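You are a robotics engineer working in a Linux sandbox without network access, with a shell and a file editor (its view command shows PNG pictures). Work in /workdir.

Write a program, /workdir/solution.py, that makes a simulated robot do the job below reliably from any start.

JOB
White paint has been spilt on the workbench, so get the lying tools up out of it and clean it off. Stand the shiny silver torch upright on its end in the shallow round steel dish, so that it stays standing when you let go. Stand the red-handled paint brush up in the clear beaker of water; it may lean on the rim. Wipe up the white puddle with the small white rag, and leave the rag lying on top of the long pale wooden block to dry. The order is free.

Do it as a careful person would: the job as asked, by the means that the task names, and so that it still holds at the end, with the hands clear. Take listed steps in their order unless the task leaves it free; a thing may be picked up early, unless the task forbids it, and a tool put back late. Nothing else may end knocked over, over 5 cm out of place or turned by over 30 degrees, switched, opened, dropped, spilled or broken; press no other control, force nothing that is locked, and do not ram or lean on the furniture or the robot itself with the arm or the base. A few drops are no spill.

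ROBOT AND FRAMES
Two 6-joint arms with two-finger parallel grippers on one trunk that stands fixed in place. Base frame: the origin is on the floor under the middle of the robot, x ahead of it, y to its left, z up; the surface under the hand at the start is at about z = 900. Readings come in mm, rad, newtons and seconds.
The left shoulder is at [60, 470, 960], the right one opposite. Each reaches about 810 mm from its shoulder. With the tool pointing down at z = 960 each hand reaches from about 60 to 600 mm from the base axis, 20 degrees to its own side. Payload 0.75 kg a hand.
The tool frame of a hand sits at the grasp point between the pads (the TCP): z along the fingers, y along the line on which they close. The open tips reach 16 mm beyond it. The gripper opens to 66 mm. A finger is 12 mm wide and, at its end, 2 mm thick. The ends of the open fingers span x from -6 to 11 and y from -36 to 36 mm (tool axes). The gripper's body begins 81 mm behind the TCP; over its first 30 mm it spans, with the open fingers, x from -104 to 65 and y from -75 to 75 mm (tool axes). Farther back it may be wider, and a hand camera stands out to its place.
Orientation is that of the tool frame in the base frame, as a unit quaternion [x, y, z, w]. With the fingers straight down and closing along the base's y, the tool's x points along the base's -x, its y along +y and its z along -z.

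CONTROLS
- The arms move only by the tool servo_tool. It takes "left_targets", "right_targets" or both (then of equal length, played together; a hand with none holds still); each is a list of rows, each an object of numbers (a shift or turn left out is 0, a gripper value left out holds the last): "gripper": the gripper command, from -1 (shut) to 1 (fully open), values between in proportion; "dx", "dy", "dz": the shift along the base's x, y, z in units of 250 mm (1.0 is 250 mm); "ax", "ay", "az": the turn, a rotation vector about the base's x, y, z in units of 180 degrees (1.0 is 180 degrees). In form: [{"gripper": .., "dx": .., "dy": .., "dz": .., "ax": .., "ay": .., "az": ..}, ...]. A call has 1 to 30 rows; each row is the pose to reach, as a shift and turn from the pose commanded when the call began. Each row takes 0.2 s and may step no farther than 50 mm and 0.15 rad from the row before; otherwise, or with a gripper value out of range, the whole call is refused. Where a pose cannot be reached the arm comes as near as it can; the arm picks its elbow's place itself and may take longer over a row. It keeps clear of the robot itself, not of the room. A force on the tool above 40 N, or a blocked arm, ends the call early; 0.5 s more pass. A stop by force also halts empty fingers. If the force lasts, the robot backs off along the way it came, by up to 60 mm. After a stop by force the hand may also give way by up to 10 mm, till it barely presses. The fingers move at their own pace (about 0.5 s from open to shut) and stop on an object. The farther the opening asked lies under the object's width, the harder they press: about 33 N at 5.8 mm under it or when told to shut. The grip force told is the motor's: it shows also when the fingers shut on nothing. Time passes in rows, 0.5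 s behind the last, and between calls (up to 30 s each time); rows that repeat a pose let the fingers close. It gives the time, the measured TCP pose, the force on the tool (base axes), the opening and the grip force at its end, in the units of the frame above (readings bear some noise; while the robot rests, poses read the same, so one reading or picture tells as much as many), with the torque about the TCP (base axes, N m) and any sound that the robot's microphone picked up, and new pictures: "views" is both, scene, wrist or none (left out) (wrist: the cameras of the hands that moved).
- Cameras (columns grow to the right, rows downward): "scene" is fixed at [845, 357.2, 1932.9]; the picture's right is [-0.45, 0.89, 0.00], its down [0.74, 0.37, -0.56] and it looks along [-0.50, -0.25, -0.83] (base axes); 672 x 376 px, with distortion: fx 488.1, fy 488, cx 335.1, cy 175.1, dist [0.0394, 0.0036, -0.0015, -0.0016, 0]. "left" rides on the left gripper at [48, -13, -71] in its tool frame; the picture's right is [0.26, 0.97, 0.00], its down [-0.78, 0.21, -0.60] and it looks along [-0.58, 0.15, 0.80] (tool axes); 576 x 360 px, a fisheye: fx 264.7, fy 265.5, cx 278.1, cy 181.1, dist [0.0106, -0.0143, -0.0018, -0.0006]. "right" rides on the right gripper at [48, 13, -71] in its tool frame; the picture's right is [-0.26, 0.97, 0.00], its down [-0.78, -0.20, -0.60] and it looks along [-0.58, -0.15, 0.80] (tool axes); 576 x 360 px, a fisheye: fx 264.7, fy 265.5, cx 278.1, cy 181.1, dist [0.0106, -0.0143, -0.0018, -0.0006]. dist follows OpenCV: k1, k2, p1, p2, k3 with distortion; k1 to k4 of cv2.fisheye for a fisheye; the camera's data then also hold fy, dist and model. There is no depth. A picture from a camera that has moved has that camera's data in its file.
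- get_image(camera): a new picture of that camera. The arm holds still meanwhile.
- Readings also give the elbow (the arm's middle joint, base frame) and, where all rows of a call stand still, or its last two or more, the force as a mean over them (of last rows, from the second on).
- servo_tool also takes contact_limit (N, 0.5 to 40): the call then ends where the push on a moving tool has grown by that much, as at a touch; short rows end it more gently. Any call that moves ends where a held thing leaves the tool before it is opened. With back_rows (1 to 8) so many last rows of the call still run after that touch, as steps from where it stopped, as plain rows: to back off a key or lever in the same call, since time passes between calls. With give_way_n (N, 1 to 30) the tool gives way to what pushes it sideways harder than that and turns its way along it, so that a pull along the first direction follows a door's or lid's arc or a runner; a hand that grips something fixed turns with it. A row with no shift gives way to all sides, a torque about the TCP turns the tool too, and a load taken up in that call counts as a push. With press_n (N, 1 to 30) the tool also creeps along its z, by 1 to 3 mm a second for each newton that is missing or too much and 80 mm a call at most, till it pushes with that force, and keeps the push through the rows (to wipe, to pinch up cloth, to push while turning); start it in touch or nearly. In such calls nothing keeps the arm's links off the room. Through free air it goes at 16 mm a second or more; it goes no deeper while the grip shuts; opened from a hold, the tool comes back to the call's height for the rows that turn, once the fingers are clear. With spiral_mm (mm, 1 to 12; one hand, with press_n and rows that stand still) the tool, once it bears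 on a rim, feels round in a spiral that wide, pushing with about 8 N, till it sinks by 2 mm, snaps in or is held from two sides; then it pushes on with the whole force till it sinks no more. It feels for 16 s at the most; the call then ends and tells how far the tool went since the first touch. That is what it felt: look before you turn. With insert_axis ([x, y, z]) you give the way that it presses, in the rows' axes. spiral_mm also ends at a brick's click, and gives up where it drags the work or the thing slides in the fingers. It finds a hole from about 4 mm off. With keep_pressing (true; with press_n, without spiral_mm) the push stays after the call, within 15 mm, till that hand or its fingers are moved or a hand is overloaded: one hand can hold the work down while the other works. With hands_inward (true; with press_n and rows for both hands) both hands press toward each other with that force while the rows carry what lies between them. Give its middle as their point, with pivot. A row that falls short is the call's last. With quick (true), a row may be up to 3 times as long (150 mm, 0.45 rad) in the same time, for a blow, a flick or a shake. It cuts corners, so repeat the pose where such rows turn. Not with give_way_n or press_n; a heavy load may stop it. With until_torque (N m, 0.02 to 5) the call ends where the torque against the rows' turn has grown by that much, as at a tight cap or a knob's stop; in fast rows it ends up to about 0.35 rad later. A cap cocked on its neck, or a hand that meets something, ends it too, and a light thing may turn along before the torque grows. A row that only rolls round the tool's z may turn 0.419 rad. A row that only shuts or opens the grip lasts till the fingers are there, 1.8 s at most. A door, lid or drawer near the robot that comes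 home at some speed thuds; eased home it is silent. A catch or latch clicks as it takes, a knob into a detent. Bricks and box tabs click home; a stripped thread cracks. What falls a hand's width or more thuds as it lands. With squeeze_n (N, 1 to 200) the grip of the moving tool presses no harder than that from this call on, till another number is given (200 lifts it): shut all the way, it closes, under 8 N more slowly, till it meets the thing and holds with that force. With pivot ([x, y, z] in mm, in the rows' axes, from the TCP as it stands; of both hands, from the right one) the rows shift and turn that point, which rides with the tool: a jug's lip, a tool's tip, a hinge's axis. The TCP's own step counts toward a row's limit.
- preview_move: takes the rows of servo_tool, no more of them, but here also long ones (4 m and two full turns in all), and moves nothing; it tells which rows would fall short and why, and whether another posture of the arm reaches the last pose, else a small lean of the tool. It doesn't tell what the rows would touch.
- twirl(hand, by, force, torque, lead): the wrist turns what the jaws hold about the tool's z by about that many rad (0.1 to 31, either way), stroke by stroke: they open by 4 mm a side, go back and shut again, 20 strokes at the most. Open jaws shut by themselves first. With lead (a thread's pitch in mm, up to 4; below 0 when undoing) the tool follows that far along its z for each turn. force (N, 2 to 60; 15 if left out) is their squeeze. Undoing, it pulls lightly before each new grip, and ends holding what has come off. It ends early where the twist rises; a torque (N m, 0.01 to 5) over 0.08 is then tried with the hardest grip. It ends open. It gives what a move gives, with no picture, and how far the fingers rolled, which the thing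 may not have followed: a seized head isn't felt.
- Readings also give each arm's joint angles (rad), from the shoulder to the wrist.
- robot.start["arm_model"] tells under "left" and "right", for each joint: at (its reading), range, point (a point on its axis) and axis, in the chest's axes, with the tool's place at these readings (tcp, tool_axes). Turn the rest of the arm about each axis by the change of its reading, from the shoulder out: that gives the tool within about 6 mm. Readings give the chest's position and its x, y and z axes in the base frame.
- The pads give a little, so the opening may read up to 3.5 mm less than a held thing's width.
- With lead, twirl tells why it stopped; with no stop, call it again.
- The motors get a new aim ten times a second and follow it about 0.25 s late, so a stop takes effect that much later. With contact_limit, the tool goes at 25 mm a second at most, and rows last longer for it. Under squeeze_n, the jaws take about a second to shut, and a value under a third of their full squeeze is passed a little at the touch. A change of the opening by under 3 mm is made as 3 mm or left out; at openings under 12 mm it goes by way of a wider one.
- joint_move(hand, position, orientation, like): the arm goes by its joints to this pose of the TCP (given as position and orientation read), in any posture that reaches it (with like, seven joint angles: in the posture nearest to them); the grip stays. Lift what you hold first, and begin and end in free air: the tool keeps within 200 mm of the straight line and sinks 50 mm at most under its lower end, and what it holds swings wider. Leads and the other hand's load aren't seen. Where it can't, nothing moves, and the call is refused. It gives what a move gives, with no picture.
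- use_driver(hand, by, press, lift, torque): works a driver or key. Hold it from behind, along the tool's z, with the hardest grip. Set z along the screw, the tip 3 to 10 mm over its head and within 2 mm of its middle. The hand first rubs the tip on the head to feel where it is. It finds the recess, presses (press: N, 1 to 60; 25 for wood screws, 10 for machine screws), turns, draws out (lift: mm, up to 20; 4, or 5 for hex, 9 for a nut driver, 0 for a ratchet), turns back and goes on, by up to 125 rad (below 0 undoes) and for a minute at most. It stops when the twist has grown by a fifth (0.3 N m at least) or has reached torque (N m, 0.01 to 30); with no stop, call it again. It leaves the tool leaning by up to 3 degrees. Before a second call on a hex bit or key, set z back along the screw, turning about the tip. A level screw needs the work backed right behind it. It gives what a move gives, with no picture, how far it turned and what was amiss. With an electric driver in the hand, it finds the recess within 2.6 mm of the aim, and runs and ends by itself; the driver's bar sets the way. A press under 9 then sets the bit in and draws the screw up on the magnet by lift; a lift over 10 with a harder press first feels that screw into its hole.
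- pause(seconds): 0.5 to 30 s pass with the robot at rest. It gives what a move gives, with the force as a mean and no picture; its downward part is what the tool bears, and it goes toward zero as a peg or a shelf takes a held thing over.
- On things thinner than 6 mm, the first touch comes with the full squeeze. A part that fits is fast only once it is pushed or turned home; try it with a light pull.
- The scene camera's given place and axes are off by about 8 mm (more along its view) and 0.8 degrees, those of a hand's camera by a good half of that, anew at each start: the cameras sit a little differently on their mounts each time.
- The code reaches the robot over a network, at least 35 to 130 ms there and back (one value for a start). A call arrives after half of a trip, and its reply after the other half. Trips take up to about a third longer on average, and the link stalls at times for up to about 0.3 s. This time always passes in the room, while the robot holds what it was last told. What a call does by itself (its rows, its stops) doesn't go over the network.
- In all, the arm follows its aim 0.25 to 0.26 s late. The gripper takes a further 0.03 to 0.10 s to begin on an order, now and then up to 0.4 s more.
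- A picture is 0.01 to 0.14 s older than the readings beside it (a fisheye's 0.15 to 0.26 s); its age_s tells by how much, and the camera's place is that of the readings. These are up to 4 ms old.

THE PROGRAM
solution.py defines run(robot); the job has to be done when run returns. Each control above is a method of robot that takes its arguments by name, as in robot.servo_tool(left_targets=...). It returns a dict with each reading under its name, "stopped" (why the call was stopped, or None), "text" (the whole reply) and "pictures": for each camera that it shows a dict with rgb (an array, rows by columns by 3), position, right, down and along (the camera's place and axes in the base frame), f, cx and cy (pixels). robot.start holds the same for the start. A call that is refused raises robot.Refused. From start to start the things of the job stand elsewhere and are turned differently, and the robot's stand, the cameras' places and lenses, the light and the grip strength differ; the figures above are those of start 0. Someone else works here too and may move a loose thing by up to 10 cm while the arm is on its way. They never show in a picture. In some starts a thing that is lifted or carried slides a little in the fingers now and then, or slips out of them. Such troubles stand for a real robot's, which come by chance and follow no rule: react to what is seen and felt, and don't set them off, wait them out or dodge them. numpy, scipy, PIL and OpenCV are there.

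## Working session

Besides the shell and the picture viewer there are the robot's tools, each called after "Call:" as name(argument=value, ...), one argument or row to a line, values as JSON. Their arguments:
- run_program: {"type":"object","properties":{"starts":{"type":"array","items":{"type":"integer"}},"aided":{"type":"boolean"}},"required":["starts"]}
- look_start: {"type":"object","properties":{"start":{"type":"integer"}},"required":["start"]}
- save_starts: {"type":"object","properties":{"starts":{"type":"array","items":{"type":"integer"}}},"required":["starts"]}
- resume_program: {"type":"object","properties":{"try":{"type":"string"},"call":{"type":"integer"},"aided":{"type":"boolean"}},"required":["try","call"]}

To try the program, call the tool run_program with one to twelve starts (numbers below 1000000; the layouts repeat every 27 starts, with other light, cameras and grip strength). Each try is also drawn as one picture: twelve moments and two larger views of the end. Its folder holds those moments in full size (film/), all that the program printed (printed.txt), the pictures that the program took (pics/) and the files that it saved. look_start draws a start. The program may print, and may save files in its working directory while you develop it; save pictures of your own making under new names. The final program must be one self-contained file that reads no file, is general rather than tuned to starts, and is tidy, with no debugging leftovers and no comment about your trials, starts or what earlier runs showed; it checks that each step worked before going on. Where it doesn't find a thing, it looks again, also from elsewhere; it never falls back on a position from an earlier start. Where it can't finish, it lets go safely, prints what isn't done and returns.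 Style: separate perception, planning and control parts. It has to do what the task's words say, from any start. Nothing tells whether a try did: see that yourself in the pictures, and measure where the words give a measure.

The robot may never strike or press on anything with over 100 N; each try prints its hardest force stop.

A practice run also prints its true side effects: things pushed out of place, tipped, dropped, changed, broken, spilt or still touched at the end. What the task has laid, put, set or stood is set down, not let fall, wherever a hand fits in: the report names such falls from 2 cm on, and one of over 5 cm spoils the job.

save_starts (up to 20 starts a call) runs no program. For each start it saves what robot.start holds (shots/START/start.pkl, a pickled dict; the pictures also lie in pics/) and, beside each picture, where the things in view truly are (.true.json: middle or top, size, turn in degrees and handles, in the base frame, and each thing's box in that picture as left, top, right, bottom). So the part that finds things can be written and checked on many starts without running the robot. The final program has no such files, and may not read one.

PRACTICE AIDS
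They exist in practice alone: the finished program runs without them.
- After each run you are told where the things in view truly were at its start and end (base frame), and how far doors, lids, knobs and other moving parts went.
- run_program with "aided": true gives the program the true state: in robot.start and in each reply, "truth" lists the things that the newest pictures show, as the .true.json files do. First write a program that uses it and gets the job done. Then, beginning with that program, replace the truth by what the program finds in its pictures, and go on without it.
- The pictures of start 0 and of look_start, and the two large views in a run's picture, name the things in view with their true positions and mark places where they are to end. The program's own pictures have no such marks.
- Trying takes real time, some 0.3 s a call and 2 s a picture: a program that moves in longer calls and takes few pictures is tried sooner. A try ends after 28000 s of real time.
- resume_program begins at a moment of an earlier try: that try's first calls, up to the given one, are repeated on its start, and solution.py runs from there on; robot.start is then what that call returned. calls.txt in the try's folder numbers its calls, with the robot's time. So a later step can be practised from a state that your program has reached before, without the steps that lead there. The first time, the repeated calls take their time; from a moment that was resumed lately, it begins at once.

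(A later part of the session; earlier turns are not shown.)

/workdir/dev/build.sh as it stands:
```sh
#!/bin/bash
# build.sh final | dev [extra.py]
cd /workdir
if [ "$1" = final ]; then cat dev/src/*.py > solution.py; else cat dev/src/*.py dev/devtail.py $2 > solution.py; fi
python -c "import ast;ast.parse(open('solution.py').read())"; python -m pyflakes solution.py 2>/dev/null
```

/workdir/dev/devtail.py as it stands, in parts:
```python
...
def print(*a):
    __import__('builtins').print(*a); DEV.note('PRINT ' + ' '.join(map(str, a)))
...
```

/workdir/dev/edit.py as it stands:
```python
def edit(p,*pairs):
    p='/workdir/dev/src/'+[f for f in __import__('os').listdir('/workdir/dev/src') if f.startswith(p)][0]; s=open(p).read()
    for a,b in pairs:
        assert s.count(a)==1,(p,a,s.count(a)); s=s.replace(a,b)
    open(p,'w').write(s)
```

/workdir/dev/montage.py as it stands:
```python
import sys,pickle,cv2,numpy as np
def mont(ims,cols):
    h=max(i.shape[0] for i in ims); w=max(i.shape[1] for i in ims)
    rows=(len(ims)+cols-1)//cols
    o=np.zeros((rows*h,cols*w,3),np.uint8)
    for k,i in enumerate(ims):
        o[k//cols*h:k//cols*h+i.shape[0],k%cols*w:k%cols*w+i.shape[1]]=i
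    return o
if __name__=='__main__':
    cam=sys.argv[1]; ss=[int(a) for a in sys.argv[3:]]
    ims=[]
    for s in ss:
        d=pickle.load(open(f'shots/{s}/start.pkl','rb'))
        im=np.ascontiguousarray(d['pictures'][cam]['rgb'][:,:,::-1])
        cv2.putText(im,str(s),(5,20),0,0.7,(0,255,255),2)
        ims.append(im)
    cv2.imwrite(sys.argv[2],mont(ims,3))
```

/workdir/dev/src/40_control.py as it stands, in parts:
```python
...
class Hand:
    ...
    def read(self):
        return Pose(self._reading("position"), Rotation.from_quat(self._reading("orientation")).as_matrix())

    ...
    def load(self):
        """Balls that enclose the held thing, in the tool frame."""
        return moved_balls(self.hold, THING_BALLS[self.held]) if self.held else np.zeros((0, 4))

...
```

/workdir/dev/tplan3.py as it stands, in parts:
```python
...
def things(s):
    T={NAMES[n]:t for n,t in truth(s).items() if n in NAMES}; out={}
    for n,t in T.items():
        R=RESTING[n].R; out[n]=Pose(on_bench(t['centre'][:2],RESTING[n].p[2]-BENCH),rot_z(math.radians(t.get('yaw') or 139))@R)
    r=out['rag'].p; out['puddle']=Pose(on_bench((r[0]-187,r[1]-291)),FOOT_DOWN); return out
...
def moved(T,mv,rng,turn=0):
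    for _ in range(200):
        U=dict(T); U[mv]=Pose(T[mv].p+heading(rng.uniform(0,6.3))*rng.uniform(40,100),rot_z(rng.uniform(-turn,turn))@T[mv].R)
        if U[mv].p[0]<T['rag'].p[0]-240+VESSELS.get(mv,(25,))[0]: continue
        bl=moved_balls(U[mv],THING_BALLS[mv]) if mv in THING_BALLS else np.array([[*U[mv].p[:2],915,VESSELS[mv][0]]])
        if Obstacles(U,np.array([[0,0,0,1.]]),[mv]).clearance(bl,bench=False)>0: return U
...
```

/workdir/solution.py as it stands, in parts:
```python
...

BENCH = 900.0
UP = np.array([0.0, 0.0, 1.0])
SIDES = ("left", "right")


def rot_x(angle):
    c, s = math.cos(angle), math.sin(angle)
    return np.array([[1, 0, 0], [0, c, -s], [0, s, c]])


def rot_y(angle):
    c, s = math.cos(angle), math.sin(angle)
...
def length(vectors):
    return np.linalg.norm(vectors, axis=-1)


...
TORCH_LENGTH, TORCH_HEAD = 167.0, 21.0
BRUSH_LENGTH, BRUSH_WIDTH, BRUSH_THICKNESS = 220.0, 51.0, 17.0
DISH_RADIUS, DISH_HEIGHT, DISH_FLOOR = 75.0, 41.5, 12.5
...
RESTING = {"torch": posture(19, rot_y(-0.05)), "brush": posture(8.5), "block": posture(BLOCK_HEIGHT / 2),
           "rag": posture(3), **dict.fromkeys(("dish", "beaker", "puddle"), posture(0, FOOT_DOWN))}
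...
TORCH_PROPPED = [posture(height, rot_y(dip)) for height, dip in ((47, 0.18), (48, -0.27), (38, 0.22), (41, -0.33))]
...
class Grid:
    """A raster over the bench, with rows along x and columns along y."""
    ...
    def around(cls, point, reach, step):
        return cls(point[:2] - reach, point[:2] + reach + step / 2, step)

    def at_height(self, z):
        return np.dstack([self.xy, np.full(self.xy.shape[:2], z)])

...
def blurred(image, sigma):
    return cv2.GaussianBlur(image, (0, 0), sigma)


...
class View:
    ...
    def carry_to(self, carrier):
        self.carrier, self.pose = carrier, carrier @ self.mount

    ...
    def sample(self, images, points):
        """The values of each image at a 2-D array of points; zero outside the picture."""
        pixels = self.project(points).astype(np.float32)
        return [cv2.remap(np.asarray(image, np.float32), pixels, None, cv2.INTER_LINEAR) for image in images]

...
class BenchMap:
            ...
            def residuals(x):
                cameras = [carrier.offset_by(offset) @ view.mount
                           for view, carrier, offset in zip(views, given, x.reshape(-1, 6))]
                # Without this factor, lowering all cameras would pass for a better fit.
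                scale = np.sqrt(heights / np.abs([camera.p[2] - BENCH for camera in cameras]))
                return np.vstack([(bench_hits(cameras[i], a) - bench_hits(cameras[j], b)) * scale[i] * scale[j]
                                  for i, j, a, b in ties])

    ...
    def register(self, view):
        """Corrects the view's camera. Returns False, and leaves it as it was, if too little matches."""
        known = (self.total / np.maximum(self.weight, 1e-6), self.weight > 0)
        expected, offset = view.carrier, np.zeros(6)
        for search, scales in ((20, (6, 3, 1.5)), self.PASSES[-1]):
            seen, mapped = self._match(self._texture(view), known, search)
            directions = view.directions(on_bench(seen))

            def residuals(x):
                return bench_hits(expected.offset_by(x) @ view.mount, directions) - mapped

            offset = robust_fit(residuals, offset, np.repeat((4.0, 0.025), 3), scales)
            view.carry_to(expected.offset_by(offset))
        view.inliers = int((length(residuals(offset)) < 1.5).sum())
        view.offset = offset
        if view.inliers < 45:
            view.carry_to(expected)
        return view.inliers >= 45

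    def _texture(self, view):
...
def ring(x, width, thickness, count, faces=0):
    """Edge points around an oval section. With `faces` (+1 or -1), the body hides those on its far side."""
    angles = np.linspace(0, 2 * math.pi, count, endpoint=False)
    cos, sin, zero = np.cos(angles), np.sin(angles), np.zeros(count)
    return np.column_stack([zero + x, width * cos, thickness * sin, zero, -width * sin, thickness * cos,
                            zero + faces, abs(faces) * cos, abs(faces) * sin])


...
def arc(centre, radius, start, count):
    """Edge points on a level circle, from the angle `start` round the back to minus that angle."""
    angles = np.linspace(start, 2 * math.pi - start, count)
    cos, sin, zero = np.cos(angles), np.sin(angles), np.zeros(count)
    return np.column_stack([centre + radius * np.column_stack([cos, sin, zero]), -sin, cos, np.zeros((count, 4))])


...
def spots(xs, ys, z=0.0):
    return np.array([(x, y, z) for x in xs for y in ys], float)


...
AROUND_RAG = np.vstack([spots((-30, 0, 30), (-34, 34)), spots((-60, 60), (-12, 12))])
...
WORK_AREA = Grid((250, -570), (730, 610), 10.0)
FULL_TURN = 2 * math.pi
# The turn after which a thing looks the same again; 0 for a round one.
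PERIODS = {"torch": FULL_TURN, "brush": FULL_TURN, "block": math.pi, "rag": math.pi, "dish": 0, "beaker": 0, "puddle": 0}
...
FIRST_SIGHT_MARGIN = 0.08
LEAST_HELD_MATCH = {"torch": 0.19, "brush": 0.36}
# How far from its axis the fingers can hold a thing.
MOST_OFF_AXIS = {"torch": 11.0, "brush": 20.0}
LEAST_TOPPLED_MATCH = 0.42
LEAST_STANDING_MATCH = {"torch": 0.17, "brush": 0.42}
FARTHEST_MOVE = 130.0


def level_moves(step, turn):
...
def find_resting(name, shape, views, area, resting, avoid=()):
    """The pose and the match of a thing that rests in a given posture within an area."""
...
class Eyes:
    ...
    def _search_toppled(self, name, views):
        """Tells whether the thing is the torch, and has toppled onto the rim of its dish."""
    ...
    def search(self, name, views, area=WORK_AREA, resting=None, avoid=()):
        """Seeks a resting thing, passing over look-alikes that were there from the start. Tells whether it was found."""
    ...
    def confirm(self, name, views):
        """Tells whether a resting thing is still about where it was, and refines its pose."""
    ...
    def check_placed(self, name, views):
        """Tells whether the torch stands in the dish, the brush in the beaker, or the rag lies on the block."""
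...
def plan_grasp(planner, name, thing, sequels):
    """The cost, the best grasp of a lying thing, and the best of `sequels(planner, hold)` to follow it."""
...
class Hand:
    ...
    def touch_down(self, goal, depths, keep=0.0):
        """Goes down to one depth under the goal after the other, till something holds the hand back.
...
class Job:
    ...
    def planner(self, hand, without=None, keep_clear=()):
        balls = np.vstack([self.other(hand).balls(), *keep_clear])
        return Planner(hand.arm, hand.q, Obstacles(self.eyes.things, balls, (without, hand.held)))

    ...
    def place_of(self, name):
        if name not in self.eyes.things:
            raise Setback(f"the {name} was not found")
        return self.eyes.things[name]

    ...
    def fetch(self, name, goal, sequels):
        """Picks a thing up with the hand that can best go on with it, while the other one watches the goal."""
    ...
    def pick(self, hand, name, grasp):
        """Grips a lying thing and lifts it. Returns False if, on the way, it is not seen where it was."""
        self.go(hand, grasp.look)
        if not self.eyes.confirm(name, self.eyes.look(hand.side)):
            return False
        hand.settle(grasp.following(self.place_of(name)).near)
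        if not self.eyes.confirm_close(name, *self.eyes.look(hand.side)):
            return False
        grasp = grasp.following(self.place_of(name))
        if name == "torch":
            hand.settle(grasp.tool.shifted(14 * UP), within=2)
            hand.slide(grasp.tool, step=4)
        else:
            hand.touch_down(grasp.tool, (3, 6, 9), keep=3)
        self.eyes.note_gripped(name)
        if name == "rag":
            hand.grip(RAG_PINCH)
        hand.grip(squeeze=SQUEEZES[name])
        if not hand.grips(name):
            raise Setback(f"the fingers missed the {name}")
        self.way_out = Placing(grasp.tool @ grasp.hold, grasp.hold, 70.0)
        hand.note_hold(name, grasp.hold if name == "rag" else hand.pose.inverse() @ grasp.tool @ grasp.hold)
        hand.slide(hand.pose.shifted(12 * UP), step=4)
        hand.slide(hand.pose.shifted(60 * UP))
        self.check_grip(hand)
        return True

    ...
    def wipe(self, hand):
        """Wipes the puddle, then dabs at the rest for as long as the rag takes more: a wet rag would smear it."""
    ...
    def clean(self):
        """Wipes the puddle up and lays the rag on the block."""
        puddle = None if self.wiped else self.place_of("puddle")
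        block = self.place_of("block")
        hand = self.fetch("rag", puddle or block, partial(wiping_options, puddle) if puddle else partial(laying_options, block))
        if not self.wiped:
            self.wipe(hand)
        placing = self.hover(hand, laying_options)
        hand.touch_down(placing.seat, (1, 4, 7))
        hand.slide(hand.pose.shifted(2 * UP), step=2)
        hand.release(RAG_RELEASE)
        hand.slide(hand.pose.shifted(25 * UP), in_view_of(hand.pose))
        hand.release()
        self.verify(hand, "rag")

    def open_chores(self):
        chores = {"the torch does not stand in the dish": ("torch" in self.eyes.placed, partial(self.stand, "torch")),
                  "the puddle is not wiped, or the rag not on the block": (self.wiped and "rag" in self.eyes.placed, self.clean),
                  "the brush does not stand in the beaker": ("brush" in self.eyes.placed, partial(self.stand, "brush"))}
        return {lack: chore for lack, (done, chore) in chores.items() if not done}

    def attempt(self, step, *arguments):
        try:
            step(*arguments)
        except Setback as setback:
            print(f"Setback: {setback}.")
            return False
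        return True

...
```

View /workdir/view/m0.png

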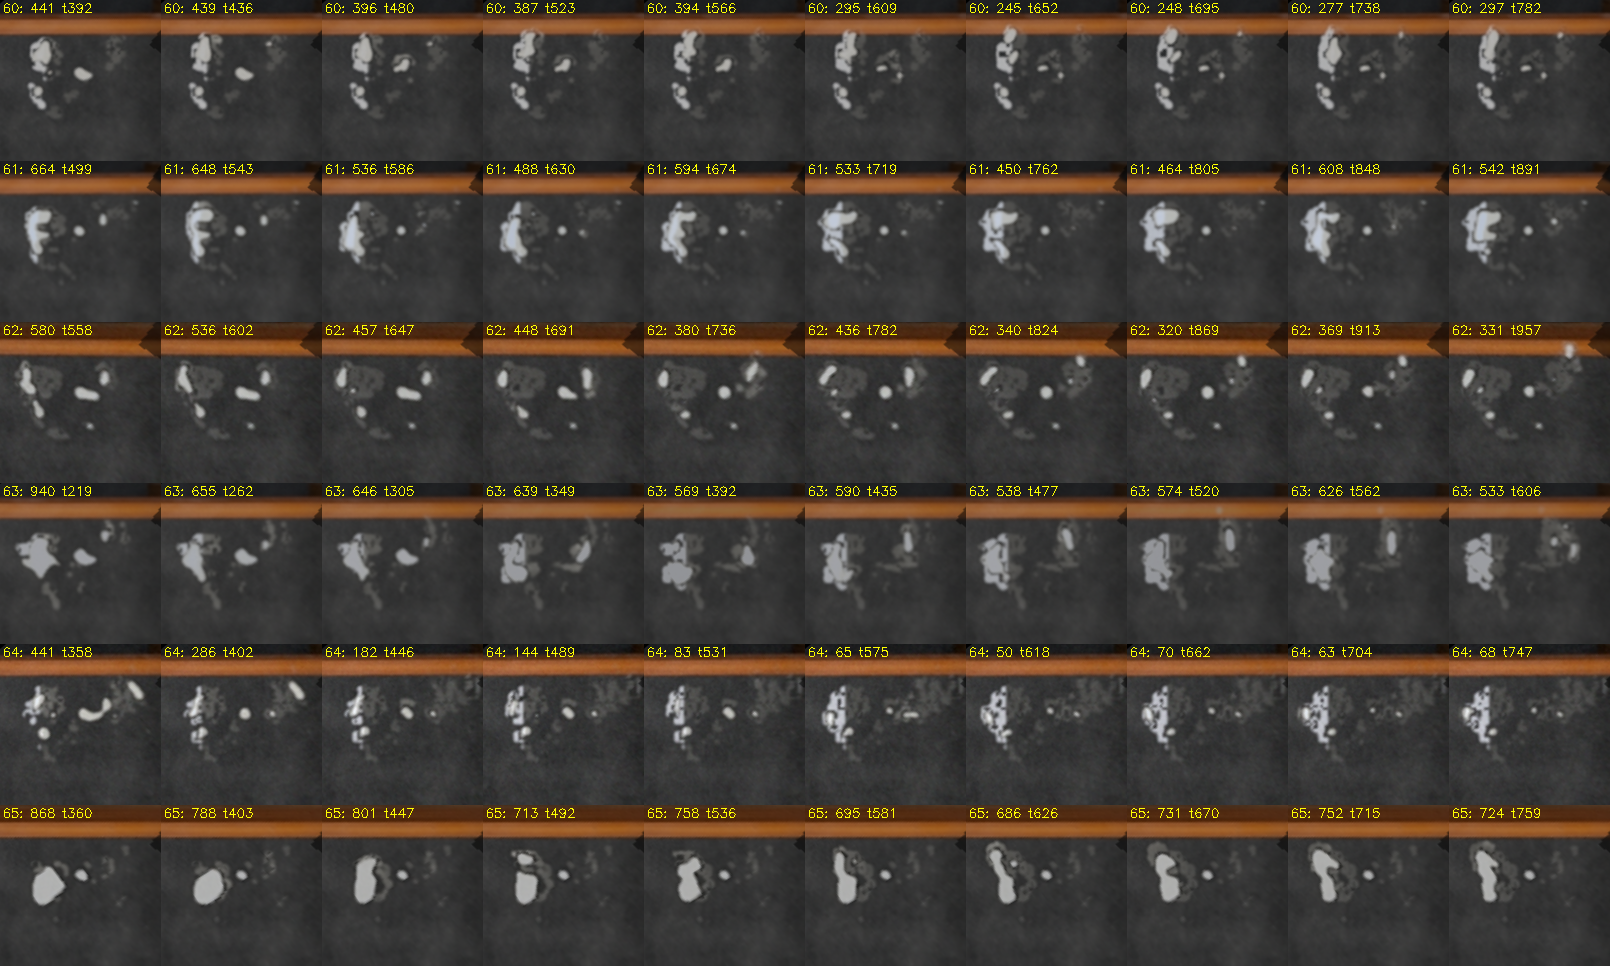

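```bash
cd /workdir && cat > /tmp/t49.py <<'E'
exec(open('/workdir/dev/lib.py').read())
for run in sys.argv[1:]:
    log=pickle.load(open('/workdir/runs/'+run+'/log.pkl','rb')); print(run)
    for j,(n,k,r,ex) in enumerate(log):
        if r.get('stopped') and 'passed its limit' in r['stopped']:
            for i in range(j-2,j+3):
                n,k,r,ex=log[i]
                if 'right_position' in r: print('  ',i,n,len(k.get('right_targets',[])),r['right_position'],np.round(np.delete(r['right_joint angles'],2),2).tolist(),'g',r['right_finger_gap'],'F',r['right_wrist_force'],'STOP' if r.get('stopped') else '')
E
python /tmp/t49.py 045_start55 045_start57 046_start65
```

```text
045_start55
   223 servo_tool 6 [358.2, -397.5, 917.0] [0.16, -0.11, 2.2, 0.14, 0.95, -1.06] g 65.9 F [4.4, -1.0, 17.6] 
   224 servo_tool 1 [358.2, -397.5, 917.1] [0.16, -0.11, 2.21, 0.14, 0.95, -1.07] g 65.9 F [3.8, -1.9, 24.8] 
   225 servo_tool 2 [355.7, -396.1, 917.5] [0.16, -0.12, 2.21, 0.15, 0.95, -1.07] g 47.5 F [-2.2, -1.1, -1.2] STOP
   226 servo_tool 2 [355.5, -396.0, 917.4] [0.16, -0.12, 2.21, 0.15, 0.95, -1.07] g 27.5 F [1.9, 0.9, -0.4] 
   227 servo_tool 3 [354.8, -395.8, 926.3] [0.16, -0.13, 2.19, 0.15, 1.0, -1.07] g 27.5 F [-0.7, 0.2, -11.4] 
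045_start57
   348 servo_tool 1 [370.7, -268.6, 930.0] [0.61, 0.11, 1.88, -0.07, 1.13, 1.63] g 65.9 F [12.6, 7.7, 0.8] 
   349 servo_tool 6 [372.4, -270.9, 917.1] [0.61, 0.13, 1.9, -0.09, 1.1, 1.64] g 65.3 F [0.1, 1.2, 18.4] 
   350 servo_tool 2 [371.9, -272.1, 917.3] [0.61, 0.13, 1.9, -0.09, 1.1, 1.63] g 45.4 F [-2.3, -2.2, 3.5] STOP
   351 servo_tool 2 [372.0, -272.0, 917.5] [0.61, 0.13, 1.9, -0.09, 1.1, 1.63] g 28.2 F [-2.1, -1.5, -0.1] 
   352 servo_tool 4 [372.6, -270.1, 927.2] [0.61, 0.12, 1.88, -0.08, 1.13, 1.63] g 28.2 F [-0.5, -0.7, -10.2] 
046_start65
   354 servo_tool 5 [381.8, -210.8, 914.9] [0.68, 0.26, 1.72, 0.0, 1.15, 1.57] g 66.1 F [5.5, 2.0, 11.9] 
   355 servo_tool 1 [382.0, -210.8, 914.9] [0.68, 0.26, 1.72, 0.0, 1.14, 1.57] g 66.1 F [6.8, 2.9, 19.8] 
   356 servo_tool 2 [380.9, -210.7, 914.8] [0.68, 0.26, 1.72, 0.01, 1.14, 1.57] g 38.8 F [0.5, 1.1, -0.5] STOP
   357 servo_tool 2 [381.4, -211.5, 914.9] [0.68, 0.26, 1.72, 0.0, 1.15, 1.57] g 28.5 F [-0.1, -0.4, 0.2] 
   358 servo_tool 3 [381.1, -211.6, 923.9] [0.68, 0.26, 1.7, 0.0, 1.18, 1.57] g 28.5 F [-1.3, -0.7, -9.9] 
```

```bash
cd /workdir && cat > /tmp/e4.py <<'E'
exec(open('/workdir/dev/edit.py').read())
edit('20',
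('''        view.inliers = int((length(residuals(offset)) < 1.5).sum())
        view.offset = offset
        if view.inliers < 45:
            view.carry_to(expected)
        return view.inliers >= 45
''','''        fits = (length(residuals(offset)) < 1.5).sum() >= 45
        if not fits:
            view.carry_to(expected)
        return fits
'''))
edit('50',
('''hand.touch_down(grasp.tool, (3, 6, 9), keep=3)''','''hand.touch_down(grasp.tool, (3, 6, 9), keep=3 if name == "rag" else 0)'''))
E
python /tmp/e4.py; cat > dev/lint.py <<'E'
import ast,re,collections
src=open('/workdir/solution.py').read().split('# ---- development only')[0]
t=ast.parse(src); defs=collections.OrderedDict()
for n in ast.walk(t):
    if isinstance(n,(ast.FunctionDef,ast.ClassDef)): defs[n.name]=n.lineno
    if isinstance(n,ast.Name) and isinstance(n.ctx,ast.Store): defs.setdefault(n.id,n.lineno)
    if isinstance(n,ast.Attribute) and isinstance(n.ctx,ast.Store): defs.setdefault(n.attr,n.lineno)
    if isinstance(n,ast.alias): defs[n.asname or n.name]=n.lineno
loads={n.id for n in ast.walk(t) if isinstance(n,ast.Name) and isinstance(n.ctx,ast.Load)}|{n.attr for n in ast.walk(t) if isinstance(n,ast.Attribute) and isinstance(n.ctx,ast.Load)}
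print('unused',[(k,v) for k,v in defs.items() if k not in loads and not k.startswith('__')])
for f in ast.walk(t):
    if isinstance(f,ast.FunctionDef):
        L={n.id for n in ast.walk(f) if isinstance(n,ast.Name) and isinstance(n.ctx,ast.Load)}
        S={n.id for n in ast.walk(f) if isinstance(n,ast.Name) and isinstance(n.ctx,ast.Store)}|{a.arg for a in f.args.args}
        if S-L-{'_','self'}: print('local',f.name,S-L-{'_','self'})
for i,l in enumerate(src.split('\n'),1):
    if len(l)>120: print(i,len(l),l)
print(len(src.split('\n')),'lines')
E
dev/build.sh dev; python dev/lint.py
```

```text
unused [('rot_x', 26), ('run', 1828), ('BRUSH_WIDTH', 232), ('BRUSH_THICKNESS', 232), ('_', 684)]
376 122         colour, free = self.sample([blurred(self.rgb, 1.0), self.free], Grid((360, -560), (680, 560), 4).at_height(BENCH))
711 123 BRUSH_HANDLE = np.vstack([spots(range(-88, -55, 10), (-7, 7)), spots((-45, -30, -15), (0,)), spots((3, 11), (-13, 0, 13))])
728 126                  patches=[("pale", 0.5, spots((-43, 43), (-16, 0, 16))), ("plain", 0.8, spots(range(-32, 33, 8), (-8, 0, 8))),
732 125                       patches=[("cloth", 1, np.vstack([spots((-36, -26, 26, 36), (-10, 0, 10)), spots((-13, 0, 13), (0,))])),
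751 121 PERIODS = {"torch": FULL_TURN, "brush": FULL_TURN, "block": math.pi, "rag": math.pi, "dish": 0, "beaker": 0, "puddle": 0}
782 121     pose, _ = max((find_resting("torch", shape, views, area, resting) for resting in [RESTING["torch"], *TORCH_PROPPED]),
891 121                 if not (self.check_placed(name, views) or self._search_toppled(name, views) or self.search(name, views)):
911 121         """Seeks a resting thing, passing over look-alikes that were there from the start. Tells whether it was found."""
950 123         return self.confirm(name, views) or self.search(name, views, Grid.around(self.things[name].p, FARTHEST_MOVE, 10.0))
1594 121         return min(((*plan_grasp(self.planner(hand, name), name, thing, sequels), hand) for hand in self.hands.values()),
1784 128         hand = self.fetch("rag", puddle or block, partial(wiping_options, puddle) if puddle else partial(laying_options, block))
1797 129                   "the puddle is not wiped, or the rag not on the block": (self.wiped and "rag" in self.eyes.placed, self.clean),
1825 126             print(f"The rag took no more paint: {self.paint_left[-1] / self.paint_left[0]:.0%} of the puddle's area is left.")
1832 lines
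```

```bash
cd /workdir && grep -n "rot_x\|BRUSH_WIDTH\|BRUSH_THICKNESS" dev/*.py dev/exp/*.py | cut -c1-80 | head -5; cat > /tmp/e5.py <<'E'
exec(open('/workdir/dev/edit.py').read())
edit('10',
('''def rot_x(angle):
    c, s = math.cos(angle), math.sin(angle)
    return np.array([[1, 0, 0], [0, c, -s], [0, s, c]])


''',''),
('''BRUSH_LENGTH, BRUSH_WIDTH, BRUSH_THICKNESS = 220.0, 51.0, 17.0''','''BRUSH_LENGTH = 220.0'''),
('''BENCH = 900.0
''','''BENCH = 900.0
FULL_TURN = 2 * math.pi
'''))
edit('20',
('''        colour, free = self.sample([blurred(self.rgb, 1.0), self.free], Grid((360, -560), (680, 560), 4).at_height(BENCH))
''','''        bench = Grid((360, -560), (680, 560), 4).at_height(BENCH)
        colour, free = self.sample([blurred(self.rgb, 1.0), self.free], bench)
'''))
edit('25',
('''BRUSH_HANDLE = np.vstack([spots(range(-88, -55, 10), (-7, 7)), spots((-45, -30, -15), (0,)), spots((3, 11), (-13, 0, 13))])
''','''BRUSH_HANDLE = np.vstack([spots(range(-88, -55, 10), (-7, 7)), spots((-45, -30, -15), (0,)),
                          spots((3, 11), (-13, 0, 13))])
PINCHED_RAG = np.vstack([spots((-36, -26, 26, 36), (-10, 0, 10)), spots((-13, 0, 13), (0,))])
'''),
('''                 patches=[("pale", 0.5, spots((-43, 43), (-16, 0, 16))), ("plain", 0.8, spots(range(-32, 33, 8), (-8, 0, 8))),
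                          ("pale", -1, AROUND_RAG)]),
''','''                 patches=[("pale", 0.5, spots((-43, 43), (-16, 0, 16))),
                          ("plain", 0.8, spots(range(-32, 33, 8), (-8, 0, 8))), ("pale", -1, AROUND_RAG)]),
'''),
('''                      patches=[("cloth", 1, np.vstack([spots((-36, -26, 26, 36), (-10, 0, 10)), spots((-13, 0, 13), (0,))])),
                               ("cloth", -1, AROUND_RAG)]),
''','''                      patches=[("cloth", 1, PINCHED_RAG), ("cloth", -1, AROUND_RAG)]),
'''),
('''    angles = np.linspace(0, 2 * math.pi, count, endpoint=False)''','''    angles = np.linspace(0, FULL_TURN, count, endpoint=False)'''),
('''    angles = np.linspace(start, 2 * math.pi - start, count)''','''    angles = np.linspace(start, FULL_TURN - start, count)'''))
edit('27',
('''FULL_TURN = 2 * math.pi
''',''),
('''PERIODS = {"torch": FULL_TURN, "brush": FULL_TURN, "block": math.pi, "rag": math.pi, "dish": 0, "beaker": 0, "puddle": 0}
''','''PERIODS = {"torch": FULL_TURN, "brush": FULL_TURN, "block": math.pi, "rag": math.pi,
           "dish": 0, "beaker": 0, "puddle": 0}
# How well a shape has to match to count as found. The margin comes on top for a thing not seen before.
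'''),
('''    pose, _ = max((find_resting("torch", shape, views, area, resting) for resting in [RESTING["torch"], *TORCH_PROPPED]),
                  key=lambda found: found[1])
''','''    finds = [find_resting("torch", shape, views, area, resting) for resting in [RESTING["torch"], *TORCH_PROPPED]]
    pose, _ = max(finds, key=lambda found: found[1])
'''),
('''                if not (self.check_placed(name, views) or self._search_toppled(name, views) or self.search(name, views)):
''','''                if not any(find(name, views) for find in (self.check_placed, self._search_toppled, self.search)):
'''),
('''        """Seeks a resting thing, passing over look-alikes that were there from the start. Tells whether it was found."""''',
'''        """Seeks a resting thing, passing over look-alikes that were there all along. Tells whether it was found."""'''),
('''        return self.confirm(name, views) or self.search(name, views, Grid.around(self.things[name].p, FARTHEST_MOVE, 10.0))
''','''        area = Grid.around(self.things[name].p, FARTHEST_MOVE, 10.0)
        return self.confirm(name, views) or self.search(name, views, area)
'''),
('''LEAST_HELD_MATCH = {"torch": 0.19, "brush": 0.36}
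# How far from its axis the fingers can hold a thing.
MOST_OFF_AXIS = {"torch": 11.0, "brush": 20.0}
LEAST_TOPPLED_MATCH = 0.42
LEAST_STANDING_MATCH = {"torch": 0.17, "brush": 0.42}
FARTHEST_MOVE = 130.0
''','''LEAST_HELD_MATCH = {"torch": 0.19, "brush": 0.36}
LEAST_STANDING_MATCH = {"torch": 0.17, "brush": 0.42}
LEAST_TOPPLED_MATCH = 0.42
# How far from its axis the fingers can hold a thing.
MOST_OFF_AXIS = {"torch": 11.0, "brush": 20.0}
# How far around its last place a thing is sought that someone may have moved.
FARTHEST_MOVE = 130.0
'''))
edit('50',
('''        return min(((*plan_grasp(self.planner(hand, name), name, thing, sequels), hand) for hand in self.hands.values()),
                   key=cost_of)
''','''        plans = [(*plan_grasp(self.planner(hand, name), name, thing, sequels), hand) for hand in self.hands.values()]
        return min(plans, key=cost_of)
'''),
('''        puddle = None if self.wiped else self.place_of("puddle")
        block = self.place_of("block")
        hand = self.fetch("rag", puddle or block, partial(wiping_options, puddle) if puddle else partial(laying_options, block))
        if not self.wiped:
            self.wipe(hand)
''','''        block = self.place_of("block")
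        if self.wiped:
            hand = self.fetch("rag", block, partial(laying_options, block))
        else:
            puddle = self.place_of("puddle")
            hand = self.fetch("rag", puddle, partial(wiping_options, puddle))
            self.wipe(hand)
'''),
('''        chores = {"the torch does not stand in the dish": ("torch" in self.eyes.placed, partial(self.stand, "torch")),
                  "the puddle is not wiped, or the rag not on the block": (self.wiped and "rag" in self.eyes.placed, self.clean),
                  "the brush does not stand in the beaker": ("brush" in self.eyes.placed, partial(self.stand, "brush"))}
        return {lack: chore for lack, (done, chore) in chores.items() if not done}
''','''        """The chores that are still to be done, each under the words for what is amiss."""
        chores = {}
        if "torch" not in self.eyes.placed:
            chores["the torch does not stand in the dish"] = partial(self.stand, "torch")
        if not self.wiped:
            chores["the puddle is not wiped up, and the rag not laid on the block"] = self.clean
        elif "rag" not in self.eyes.placed:
            chores["the rag does not lie on the block"] = self.clean
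        if "brush" not in self.eyes.placed:
            chores["the brush does not stand in the beaker"] = partial(self.stand, "brush")
        return chores
'''),
('''    def attempt(self, step, *arguments):
        try:
            step(*arguments)
        except Setback as setback:
''','''    def attempt(self, step, *arguments):
        """Tells whether a step went through. A fit that breaks down on a poor picture counts as a setback, too."""
        try:
            step(*arguments)
        except (Setback, ValueError, cv2.error) as setback:
'''),
('''            print(f"The rag took no more paint: {self.paint_left[-1] / self.paint_left[0]:.0%} of the puddle's area is left.")
''','''            share = self.paint_left[-1] / self.paint_left[0]
            print(f"The rag took no more paint: {share:.0%} of the puddle's area is left.")
'''))
E
python /tmp/e5.py; dev/build.sh dev; python dev/lint.py; python -c "
import runpy; m=runpy.run_path('solution.py'); print('ok')"
```

```text
unused [('run', 1840), ('_', 681)]
1844 lines
ok
```

Call:
run_program(
  starts=[66,67,68,69,70,71],
)

```text
start 66: the program ran to its end; ended at 552 s after 286 calls; force stops 0; side effects: none; picture: runs/047_start66/film.png
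truly, at the start (base frame, mm): torch middle [364.0, 115.0, 922.0], turned 91.0 degrees; steel parts dish middle [540.0, 80.0, 921.0], turned -90.0 degrees; paint brush middle [533.0, -339.0, 908.0], turned 115.0 degrees; water beaker middle [495.0, -79.0, 960.0], turned -24.0 degrees; white rag middle [545.0, 241.0, 903.0], its own corners [[492.0, 257.0, 903.0], [564.0, 193.0, 903.0], [597.0, 223.0, 903.0], [525.0, 287.0, 903.0]], 100% lying open; maple offcut middle [353.0, 505.0, 910.0], turned 70.0 degrees; guitar neck middle [154.0, -771.0, 992.0], turned -21.0 degrees; inner neck holder bar middle [209.0, -807.0, 1020.0], turned to -0.0 degrees (shut 0.0, open 110.0); sanding block middle [578.0, -539.0, 910.0], turned -42.0 degrees; high E guitar string middle [274.0, -824.0, 944.0]; B guitar string middle [250.0, -821.0, 941.0]; G guitar string middle [232.0, -815.0, 933.0]; D guitar string middle [227.0, -820.0, 930.0]; A guitar string middle [232.0, -833.0, 932.0]; low E guitar string middle [242.0, -842.0, 934.0]; black meter plug middle [647.0, -670.0, 967.0], turned -86.0 degrees
truly, at the end (base frame, mm): torch middle [540.0, 91.0, 996.0], turned -86.0 degrees; steel parts dish middle [540.0, 80.0, 921.0], turned -90.0 degrees; paint brush middle [520.0, -70.0, 1002.0], turned -161.0 degrees; water beaker middle [495.0, -79.0, 960.0], turned -25.0 degrees; white rag middle [357.0, 512.0, 924.0], its own corners [[358.0, 561.0, 923.0], [321.0, 487.0, 923.0], [354.0, 465.0, 923.0], [393.0, 538.0, 923.0]], 96% lying open; maple offcut middle [353.0, 505.0, 910.0], turned 70.0 degrees; guitar neck middle [154.0, -771.0, 992.0], turned -21.0 degrees; inner neck holder bar middle [209.0, -807.0, 1020.0], turned to -0.0 degrees (shut 0.0, open 110.0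); old bridge plate middle [550.0, 500.0, 906.0], turned -90.0 degrees; outer neck holder bar middle [45.0, -746.0, 980.0], turned to 0.6 degrees (shut 0.0, open 110.0); sanding block middle [578.0, -539.0, 910.0], turned -42.0 degrees; high E guitar string middle [274.0, -824.0, 944.0]; B guitar string middle [250.0, -821.0, 941.0]; G guitar string middle [232.0, -815.0, 933.0]; D guitar string middle [227.0, -820.0, 930.0]
truly, parts that move: inner neck holder bar turns from 0 (shut) to 110 (open) degrees: -0 at the start, -0 to -0 on the way, -0 at the end; cleaner lid turns from 0 (shut) to 105 (open) degrees: -0 at the start, -0 to -0 on the way, -0 at the end; buffing wheel turns from 0 (shut) to 360 (open) degrees: 0 at the start, 0 to 0 on the way, 0 at the end; kitchen scale tare button slides from 0 (shut) to 2 (open) mm: -0 at the start, -0 to -0 on the way, -0 at the end; cleaner start key slides from 0 (shut) to 2 (open) mm: -0 at the start, -0 to -0 on the way, -0 at the end; buffer power key slides from 0 (shut) to 2 (open) mm: -0 at the start, -0 to -0 on the way, -0 at the end; peg winder handle turns from 0 (shut) to 360 (open) degrees: 0 at the start, 0 to 0 on the way, 0 at the end; fifth tuning peg turns from 0 (shut) to 360 (open) degrees: 0 at the start, 0 to 0 on the way, 0 at the end
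The rag took no more paint: 17% of the puddle's area is left.

start 67: the program ran to its end; ended at 911 s after 363 calls; force stops 0; side effects: none; picture: runs/047_start67/film.png
truly, at the start (base frame, mm): torch middle [377.0, 313.0, 922.0], turned 2.0 degrees; steel parts dish middle [541.0, 110.0, 921.0], turned 4.0 degrees; paint brush middle [545.0, -342.0, 908.0], turned -120.0 degrees; water beaker middle [488.0, -65.0, 960.0], turned -70.0 degrees; white rag middle [545.0, 241.0, 903.0], its own corners [[492.0, 257.0, 903.0], [564.0, 193.0, 903.0], [597.0, 223.0, 903.0], [525.0, 287.0, 903.0]], 100% lying open; maple offcut middle [355.0, 492.0, 910.0], turned 80.0 degrees; guitar neck middle [154.0, -771.0, 992.0], turned -21.0 degrees; inner neck holder bar middle [209.0, -807.0, 1020.0], turned to -0.0 degrees (shut 0.0, open 110.0); sanding block middle [578.0, -539.0, 910.0], turned -42.0 degrees; sixth tuning peg middle [-14.0, -662.0, 975.0], turned to 0.0 degrees (shut 0.0, open 360.0); high E guitar string middle [274.0, -824.0, 944.0]; B guitar string middle [250.0, -821.0, 941.0]; outer neck holder bar middle [45.0, -746.0, 980.0], turned to 0.6 degrees (shut 0.0, open 110.0); G guitar string middle [232.0, -815.0, 933.0]; D guitar string middle [227.0, -820.0, 930.0]; A guitar string middle [232.0, -833.0, 932.0]
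truly, at the end (base frame, mm): torch middle [536.0, 121.0, 996.0], turned -55.0 degrees; steel parts dish middle [541.0, 110.0, 921.0], turned 4.0 degrees; paint brush middle [494.0, -39.0, 1002.0], turned -103.0 degrees; water beaker middle [488.0, -65.0, 960.0], turned -70.0 degrees; white rag middle [353.0, 483.0, 925.0], its own corners [[370.0, 438.0, 923.0], [379.0, 520.0, 923.0], [343.0, 527.0, 923.0], [327.0, 447.0, 923.0]], 81% lying open; maple offcut middle [355.0, 492.0, 910.0], turned 80.0 degrees; guitar neck middle [154.0, -771.0, 992.0], turned -21.0 degrees; inner neck holder bar middle [209.0, -807.0, 1020.0], turned to -0.0 degrees (shut 0.0, open 110.0); old bridge plate middle [550.0, 500.0, 906.0], turned -90.0 degrees; sixth tuning peg middle [-14.0, -662.0, 975.0], turned to 0.0 degrees (shut 0.0, open 360.0); sanding block middle [578.0, -539.0, 910.0], turned -42.0 degrees; outer neck holder bar middle [45.0, -746.0, 980.0], turned to 0.6 degrees (shut 0.0, open 110.0); high E guitar string middle [274.0, -824.0, 944.0]; B guitar string middle [250.0, -821.0, 941.0]; G guitar string middle [232.0, -815.0, 933.0]; fifth tuning peg middle [-49.0, -651.0, 966.0], turned to 0.0 degrees (shut 0.0, open 360.0)
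truly, parts that move: inner neck holder bar turns from 0 (shut) to 110 (open) degrees: -0 at the start, -0 to -0 on the way, -0 at the end; sixth tuning peg turns from 0 (shut) to 360 (open) degrees: 0 at the start, 0 to 0 on the way, 0 at the end; outer neck holder bar turns from 0 (shut) to 110 (open) degrees: 0.6 at the start, 0.6 to 0.6 on the way, 0.6 at the end; fifth tuning peg turns from 0 (shut) to 360 (open) degrees: 0 at the start, 0 to 0 on the way, 0 at the end; cleaner start key slides from 0 (shut) to 2 (open) mm: -0 at the start, -0 to -0 on the way, -0 at the end; cleaner lid turns from 0 (shut) to 105 (open) degrees: -0 at the start, -0 to -0 on the way, -0 at the end; buffing wheel turns from 0 (shut) to 360 (open) degrees: 0 at the start, 0 to 0 on the way, 0 at the end; buffer power key slides from 0 (shut) to 2 (open) mm: -0 at the start, -0 to -0 on the way, -0 at the end
The rag took no more paint: 12% of the puddle's area is left.

start 68: the program ran to its end; ended at 728 s after 336 calls; force stops 0; side effects: none; picture: runs/047_start68/film.png
truly, at the start (base frame, mm): torch middle [389.0, 179.0, 922.0], turned 39.0 degrees; steel parts dish middle [636.0, 98.0, 921.0], turned -90.0 degrees; paint brush middle [382.0, -374.0, 908.0], turned 11.0 degrees; water beaker middle [505.0, -151.0, 960.0], turned 83.0 degrees; white rag middle [545.0, 241.0, 903.0], its own corners [[492.0, 257.0, 903.0], [564.0, 193.0, 903.0], [597.0, 223.0, 903.0], [525.0, 287.0, 903.0]], 100% lying open; maple offcut middle [448.0, 488.0, 910.0], turned 77.0 degrees; old bridge plate middle [550.0, 500.0, 906.0], turned -90.0 degrees; guitar neck middle [154.0, -771.0, 992.0], turned -21.0 degrees; inner neck holder bar middle [209.0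, -807.0, 1020.0], turned to -0.0 degrees (shut 0.0, open 110.0); sanding block middle [578.0, -539.0, 910.0], turned -42.0 degrees; sixth tuning peg middle [-14.0, -662.0, 975.0], turned to 0.0 degrees (shut 0.0, open 360.0); high E guitar string middle [274.0, -824.0, 944.0]; B guitar string middle [250.0, -821.0, 941.0]; outer neck holder bar middle [45.0, -746.0, 980.0], turned to 0.6 degrees (shut 0.0, open 110.0); G guitar string middle [232.0, -815.0, 933.0]; D guitar string middle [227.0, -820.0, 930.0]
truly, at the end (base frame, mm): torch middle [633.0, 96.0, 996.0], turned -31.0 degrees; steel parts dish middle [636.0, 98.0, 921.0], turned -90.0 degrees; paint brush middle [517.0, -127.0, 1002.0], turned -116.0 degrees; water beaker middle [505.0, -151.0, 960.0], turned 84.0 degrees; white rag middle [451.0, 494.0, 924.0], its own corners [[446.0, 545.0, 923.0], [419.0, 463.0, 923.0], [456.0, 447.0, 923.0], [482.0, 522.0, 923.0]], 91% lying open; maple offcut middle [448.0, 488.0, 910.0], turned 77.0 degrees; guitar neck middle [154.0, -771.0, 992.0], turned -21.0 degrees; inner neck holder bar middle [209.0, -807.0, 1020.0], turned to -0.0 degrees (shut 0.0, open 110.0); sixth tuning peg middle [-14.0, -662.0, 975.0], turned to 0.0 degrees (shut 0.0, open 360.0); old bridge plate middle [550.0, 500.0, 906.0], turned -90.0 degrees; outer neck holder bar middle [45.0, -746.0, 980.0], turned to 0.6 degrees (shut 0.0, open 110.0); sanding block middle [578.0, -539.0, 910.0], turned -42.0 degrees; high E guitar string middle [274.0, -824.0, 944.0]; B guitar string middle [250.0, -821.0, 941.0]; G guitar string middle [232.0, -815.0, 933.0]; fifth tuning peg middle [-49.0, -651.0, 966.0], turned to 0.0 degrees (shut 0.0, open 360.0)
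truly, parts that move: inner neck holder bar turns from 0 (shut) to 110 (open) degrees: -0 at the start, -0 to -0 on the way, -0 at the end; sixth tuning peg turns from 0 (shut) to 360 (open) degrees: 0 at the start, 0 to 0 on the way, 0 at the end; outer neck holder bar turns from 0 (shut) to 110 (open) degrees: 0.6 at the start, 0.6 to 0.6 on the way, 0.6 at the end; fifth tuning peg turns from 0 (shut) to 360 (open) degrees: 0 at the start, 0 to 0 on the way, 0 at the end; cleaner start key slides from 0 (shut) to 2 (open) mm: -0 at the start, -0 to -0 on the way, -0 at the end; cleaner lid turns from 0 (shut) to 105 (open) degrees: -0 at the start, -0 to -0 on the way, -0 at the end; buffing wheel turns from 0 (shut) to 360 (open) degrees: 0 at the start, 0 to 0 on the way, 0 at the end; buffer power key slides from 0 (shut) to 2 (open) mm: -0 at the start, -0 to -0 on the way, -0 at the end
The rag took no more paint: 8% of the puddle's area is left.

start 69: the program ran to its end; ended at 782 s after 394 calls; force stops 0; side effects: none; picture: runs/047_start69/film.png
truly, at the start (base frame, mm): torch middle [298.0, 217.0, 922.0], turned -123.0 degrees; steel parts dish middle [552.0, 38.0, 921.0], turned 95.0 degrees; paint brush middle [391.0, -228.0, 908.0], turned 3.0 degrees; water beaker middle [444.0, -113.0, 960.0], turned 84.0 degrees; white rag middle [495.0, 191.0, 903.0], its own corners [[442.0, 207.0, 903.0], [514.0, 143.0, 903.0], [547.0, 173.0, 903.0], [475.0, 237.0, 903.0]], 100% lying open; maple offcut middle [389.0, 425.0, 910.0], turned 124.0 degrees; sanding block middle [528.0, -589.0, 910.0], turned -42.0 degrees; black meter plug middle [597.0, -720.0, 967.0], turned -86.0 degrees; guitar neck middle [104.0, -821.0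, 992.0], turned -21.0 degrees; inner neck holder bar middle [159.0, -857.0, 1020.0], turned to -0.0 degrees (shut 0.0, open 110.0); spare knob middle [654.0, -574.0, 912.0], turned -50.0 degrees; red meter plug middle [606.0, -738.0, 967.0], turned -86.0 degrees; old bridge plate middle [500.0, 450.0, 906.0], turned -90.0 degrees
truly, at the end (base frame, mm): torch middle [551.0, 39.0, 996.0], turned -12.0 degrees; steel parts dish middle [552.0, 38.0, 921.0], turned 95.0 degrees; paint brush middle [449.0, -87.0, 1002.0], turned -101.0 degrees; water beaker middle [444.0, -113.0, 960.0], turned 84.0 degrees; white rag middle [382.0, 430.0, 925.0], its own corners [[339.0, 454.0, 923.0], [378.0, 394.0, 923.0], [416.0, 398.0, 923.0], [378.0, 474.0, 923.0]], 76% lying open; maple offcut middle [389.0, 425.0, 910.0], turned 124.0 degrees; old bridge plate middle [500.0, 450.0, 906.0], turned -90.0 degrees; sanding block middle [528.0, -589.0, 910.0], turned -42.0 degrees; dull control plate middle [590.0, 430.0, 901.0], turned -95.0 degrees; guitar neck middle [104.0, -821.0, 992.0], turned -21.0 degrees; inner neck holder bar middle [159.0, -857.0, 1020.0], turned to -0.0 degrees (shut 0.0, open 110.0)
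truly, parts that move: inner neck holder bar turns from 0 (shut) to 110 (open) degrees: -0 at the start, -0 to -0 on the way, -0 at the end; cleaner start key slides from 0 (shut) to 2 (open) mm: -0 at the start, -0 to -0 on the way, -0 at the end; buffer power key slides from 0 (shut) to 2 (open) mm: -0 at the start, -0 to -0 on the way, -0 at the end; buffing wheel turns from 0 (shut) to 360 (open) degrees: 0 at the start, 0 to 0 on the way, 0 at the end; cleaner lid turns from 0 (shut) to 105 (open) degrees: -0 at the start, -0 to -0 on the way, -0 at the end; kitchen scale tare button slides from 0 (shut) to 2 (open) mm: -0 at the start, -0 to -0 on the way, -0 at the end
Setback: the torch does not sit well in the fingers.
Setback: the brush slipped in the fingers.
The rag took no more paint: 9% of the puddle's area is left.

start 70: the program ran to its end; ended at 1025 s after 396 calls; force stops 0; side effects: none; picture: runs/047_start70/film.png
truly, at the start (base frame, mm): torch middle [434.0, 257.0, 922.0], turned 127.0 degrees; steel parts dish middle [634.0, 44.0, 921.0], turned -10.0 degrees; paint brush middle [526.0, -329.0, 908.0], turned -75.0 degrees; water beaker middle [536.0, -124.0, 960.0], turned 74.0 degrees; white rag middle [595.0, 191.0, 903.0], its own corners [[542.0, 207.0, 903.0], [614.0, 143.0, 903.0], [647.0, 173.0, 903.0], [575.0, 237.0, 903.0]], 100% lying open; maple offcut middle [490.0, 446.0, 910.0], turned 93.0 degrees; guitar neck middle [204.0, -821.0, 992.0], turned -21.0 degrees; sixth tuning peg middle [36.0, -712.0, 975.0], turned to 0.0 degrees (shut 0.0, open 360.0); inner neck holder bar middle [259.0, -857.0, 1020.0], turned to -0.0 degrees (shut 0.0, open 110.0); fifth tuning peg middle [1.0, -701.0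, 966.0], turned to 0.0 degrees (shut 0.0, open 360.0); outer neck holder bar middle [95.0, -796.0, 980.0], turned to 0.6 degrees (shut 0.0, open 110.0); sanding block middle [628.0, -589.0, 910.0], turned -42.0 degrees; fourth tuning peg middle [-34.0, -690.0, 956.0], turned to 0.0 degrees (shut 0.0, open 360.0)
truly, at the end (base frame, mm): torch middle [624.0, 57.0, 996.0], turned -49.0 degrees; steel parts dish middle [634.0, 44.0, 921.0], turned -10.0 degrees; paint brush middle [548.0, -101.0, 1002.0], turned -117.0 degrees; water beaker middle [536.0, -124.0, 960.0], turned 74.0 degrees; white rag middle [489.0, 455.0, 925.0], its own corners [[468.0, 499.0, 923.0], [466.0, 419.0, 923.0], [503.0, 409.0, 923.0], [511.0, 496.0, 923.0]], 86% lying open; maple offcut middle [490.0, 446.0, 910.0], turned 93.0 degrees; sixth tuning peg middle [36.0, -712.0, 975.0], turned to 0.0 degrees (shut 0.0, open 360.0); guitar neck middle [204.0, -821.0, 992.0], turned -21.0 degrees; inner neck holder bar middle [259.0, -857.0, 1020.0], turned to -0.0 degrees (shut 0.0, open 110.0); fifth tuning peg middle [1.0, -701.0, 966.0], turned to 0.0 degrees (shut 0.0, open 360.0); outer neck holder bar middle [95.0, -796.0, 980.0], turned to 0.6 degrees (shut 0.0, open 110.0); old bridge plate middle [600.0, 450.0, 906.0], turned -90.0 degrees
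truly, parts that move: sixth tuning peg turns from 0 (shut) to 360 (open) degrees: 0 at the start, 0 to 0 on the way, 0 at the end; inner neck holder bar turns from 0 (shut) to 110 (open) degrees: -0 at the start, -0 to -0 on the way, -0 at the end; fifth tuning peg turns from 0 (shut) to 360 (open) degrees: 0 at the start, 0 to 0 on the way, 0 at the end; outer neck holder bar turns from 0 (shut) to 110 (open) degrees: 0.6 at the start, 0.6 to 0.6 on the way, 0.6 at the end; fourth tuning peg turns from 0 (shut) to 360 (open) degrees: 0 at the start, 0 to 0 on the way, 0 at the end; cleaner start key slides from 0 (shut) to 2 (open) mm: -0 at the start, -0 to -0 on the way, -0 at the end; buffing wheel turns from 0 (shut) to 360 (open) degrees: 0 at the start, 0 to 0 on the way, 0 at the end; cleaner lid turns from 0 (shut) to 105 (open) degrees: -0 at the start, -0 to -0 on the way, -0 at the end
The rag took no more paint: 4% of the puddle's area is left.

start 71: the program ran to its end; ended at 727 s after 518 calls; force stops 0; side effects: none; picture: runs/047_start71/film.png
truly, at the start (base frame, mm): torch middle [424.0, 138.0, 922.0], turned 16.0 degrees; steel parts dish middle [646.0, 87.0, 921.0], turned 16.0 degrees; paint brush middle [444.0, -400.0, 908.0], turned 87.0 degrees; water beaker middle [547.0, -80.0, 960.0], turned -107.0 degrees; white rag middle [595.0, 241.0, 903.0], its own corners [[542.0, 257.0, 903.0], [614.0, 193.0, 903.0], [647.0, 223.0, 903.0], [575.0, 287.0, 903.0]], 100% lying open; maple offcut middle [464.0, 431.0, 910.0], turned 50.0 degrees; guitar neck middle [204.0, -771.0, 992.0], turned -21.0 degrees; inner neck holder bar middle [259.0, -807.0, 1020.0], turned to -0.0 degrees (shut 0.0, open 110.0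); outer neck holder bar middle [95.0, -746.0, 980.0], turned to 0.6 degrees (shut 0.0, open 110.0); old bridge plate middle [600.0, 500.0, 906.0], turned -90.0 degrees; G guitar string middle [282.0, -815.0, 933.0]; B guitar string middle [300.0, -821.0, 941.0]; high E guitar string middle [324.0, -824.0, 944.0]; sanding block middle [628.0, -539.0, 910.0], turned -42.0 degrees; D guitar string middle [277.0, -820.0, 930.0]; A guitar string middle [282.0, -833.0, 932.0]
truly, at the end (base frame, mm): torch middle [647.0, 92.0, 996.0], turned -43.0 degrees; steel parts dish middle [646.0, 87.0, 921.0], turned 16.0 degrees; paint brush middle [573.0, -74.0, 1002.0], turned -167.0 degrees; water beaker middle [547.0, -80.0, 960.0], turned -107.0 degrees; white rag middle [592.0, 233.0, 907.0], its own corners [[563.0, 225.0, 903.0], [612.0, 201.0, 902.0], [627.0, 209.0, 903.0], [598.0, 251.0, 903.0]], 67% lying open; maple offcut middle [464.0, 431.0, 910.0], turned 50.0 degrees; guitar neck middle [204.0, -771.0, 992.0], turned -21.0 degrees; inner neck holder bar middle [259.0, -807.0, 1020.0], turned to -0.0 degrees (shut 0.0, open 110.0); sixth tuning peg middle [36.0, -662.0, 975.0], turned to 0.0 degrees (shut 0.0, open 360.0); outer neck holder bar middle [95.0, -746.0, 980.0], turned to 0.6 degrees (shut 0.0, open 110.0); G guitar string middle [282.0, -815.0, 933.0]; B guitar string middle [300.0, -821.0, 941.0]; high E guitar string middle [324.0, -824.0, 944.0]; D guitar string middle [277.0, -820.0, 930.0]; A guitar string middle [282.0, -833.0, 932.0]
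truly, parts that move: inner neck holder bar turns from 0 (shut) to 110 (open) degrees: -0 at the start, -0 to -0 on the way, -0 at the end; outer neck holder bar turns from 0 (shut) to 110 (open) degrees: 0.6 at the start, 0.6 to 0.6 on the way, 0.6 at the end; sixth tuning peg turns from 0 (shut) to 360 (open) degrees: 0 at the start, 0 to 0 on the way, 0 at the end; cleaner start key slides from 0 (shut) to 2 (open) mm: -0 at the start, -0 to -0 on the way, -0 at the end; cleaner lid turns from 0 (shut) to 105 (open) degrees: -0 at the start, -0 to -0 on the way, -0 at the end; buffing wheel turns from 0 (shut) to 360 (open) degrees: 0 at the start, 0 to 0 on the way, 0 at the end; kitchen scale tare button slides from 0 (shut) to 2 (open) mm: -0 at the start, -0 to -0 on the way, -0 at the end; fifth tuning peg turns from 0 (shut) to 360 (open) degrees: 0 at the start, 0 to 0 on the way, 0 at the end
Setback: the rag does not reach the bench.
Setback: the rag does not reach the bench.
Setback: the rag does not reach the bench.
Setback: the rag does not reach the bench.
Setback: the rag has moved.
Setback: the rag has moved.
Setback: the rag has moved.
Not done: the puddle is not wiped up, and the rag not laid on the block.
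```

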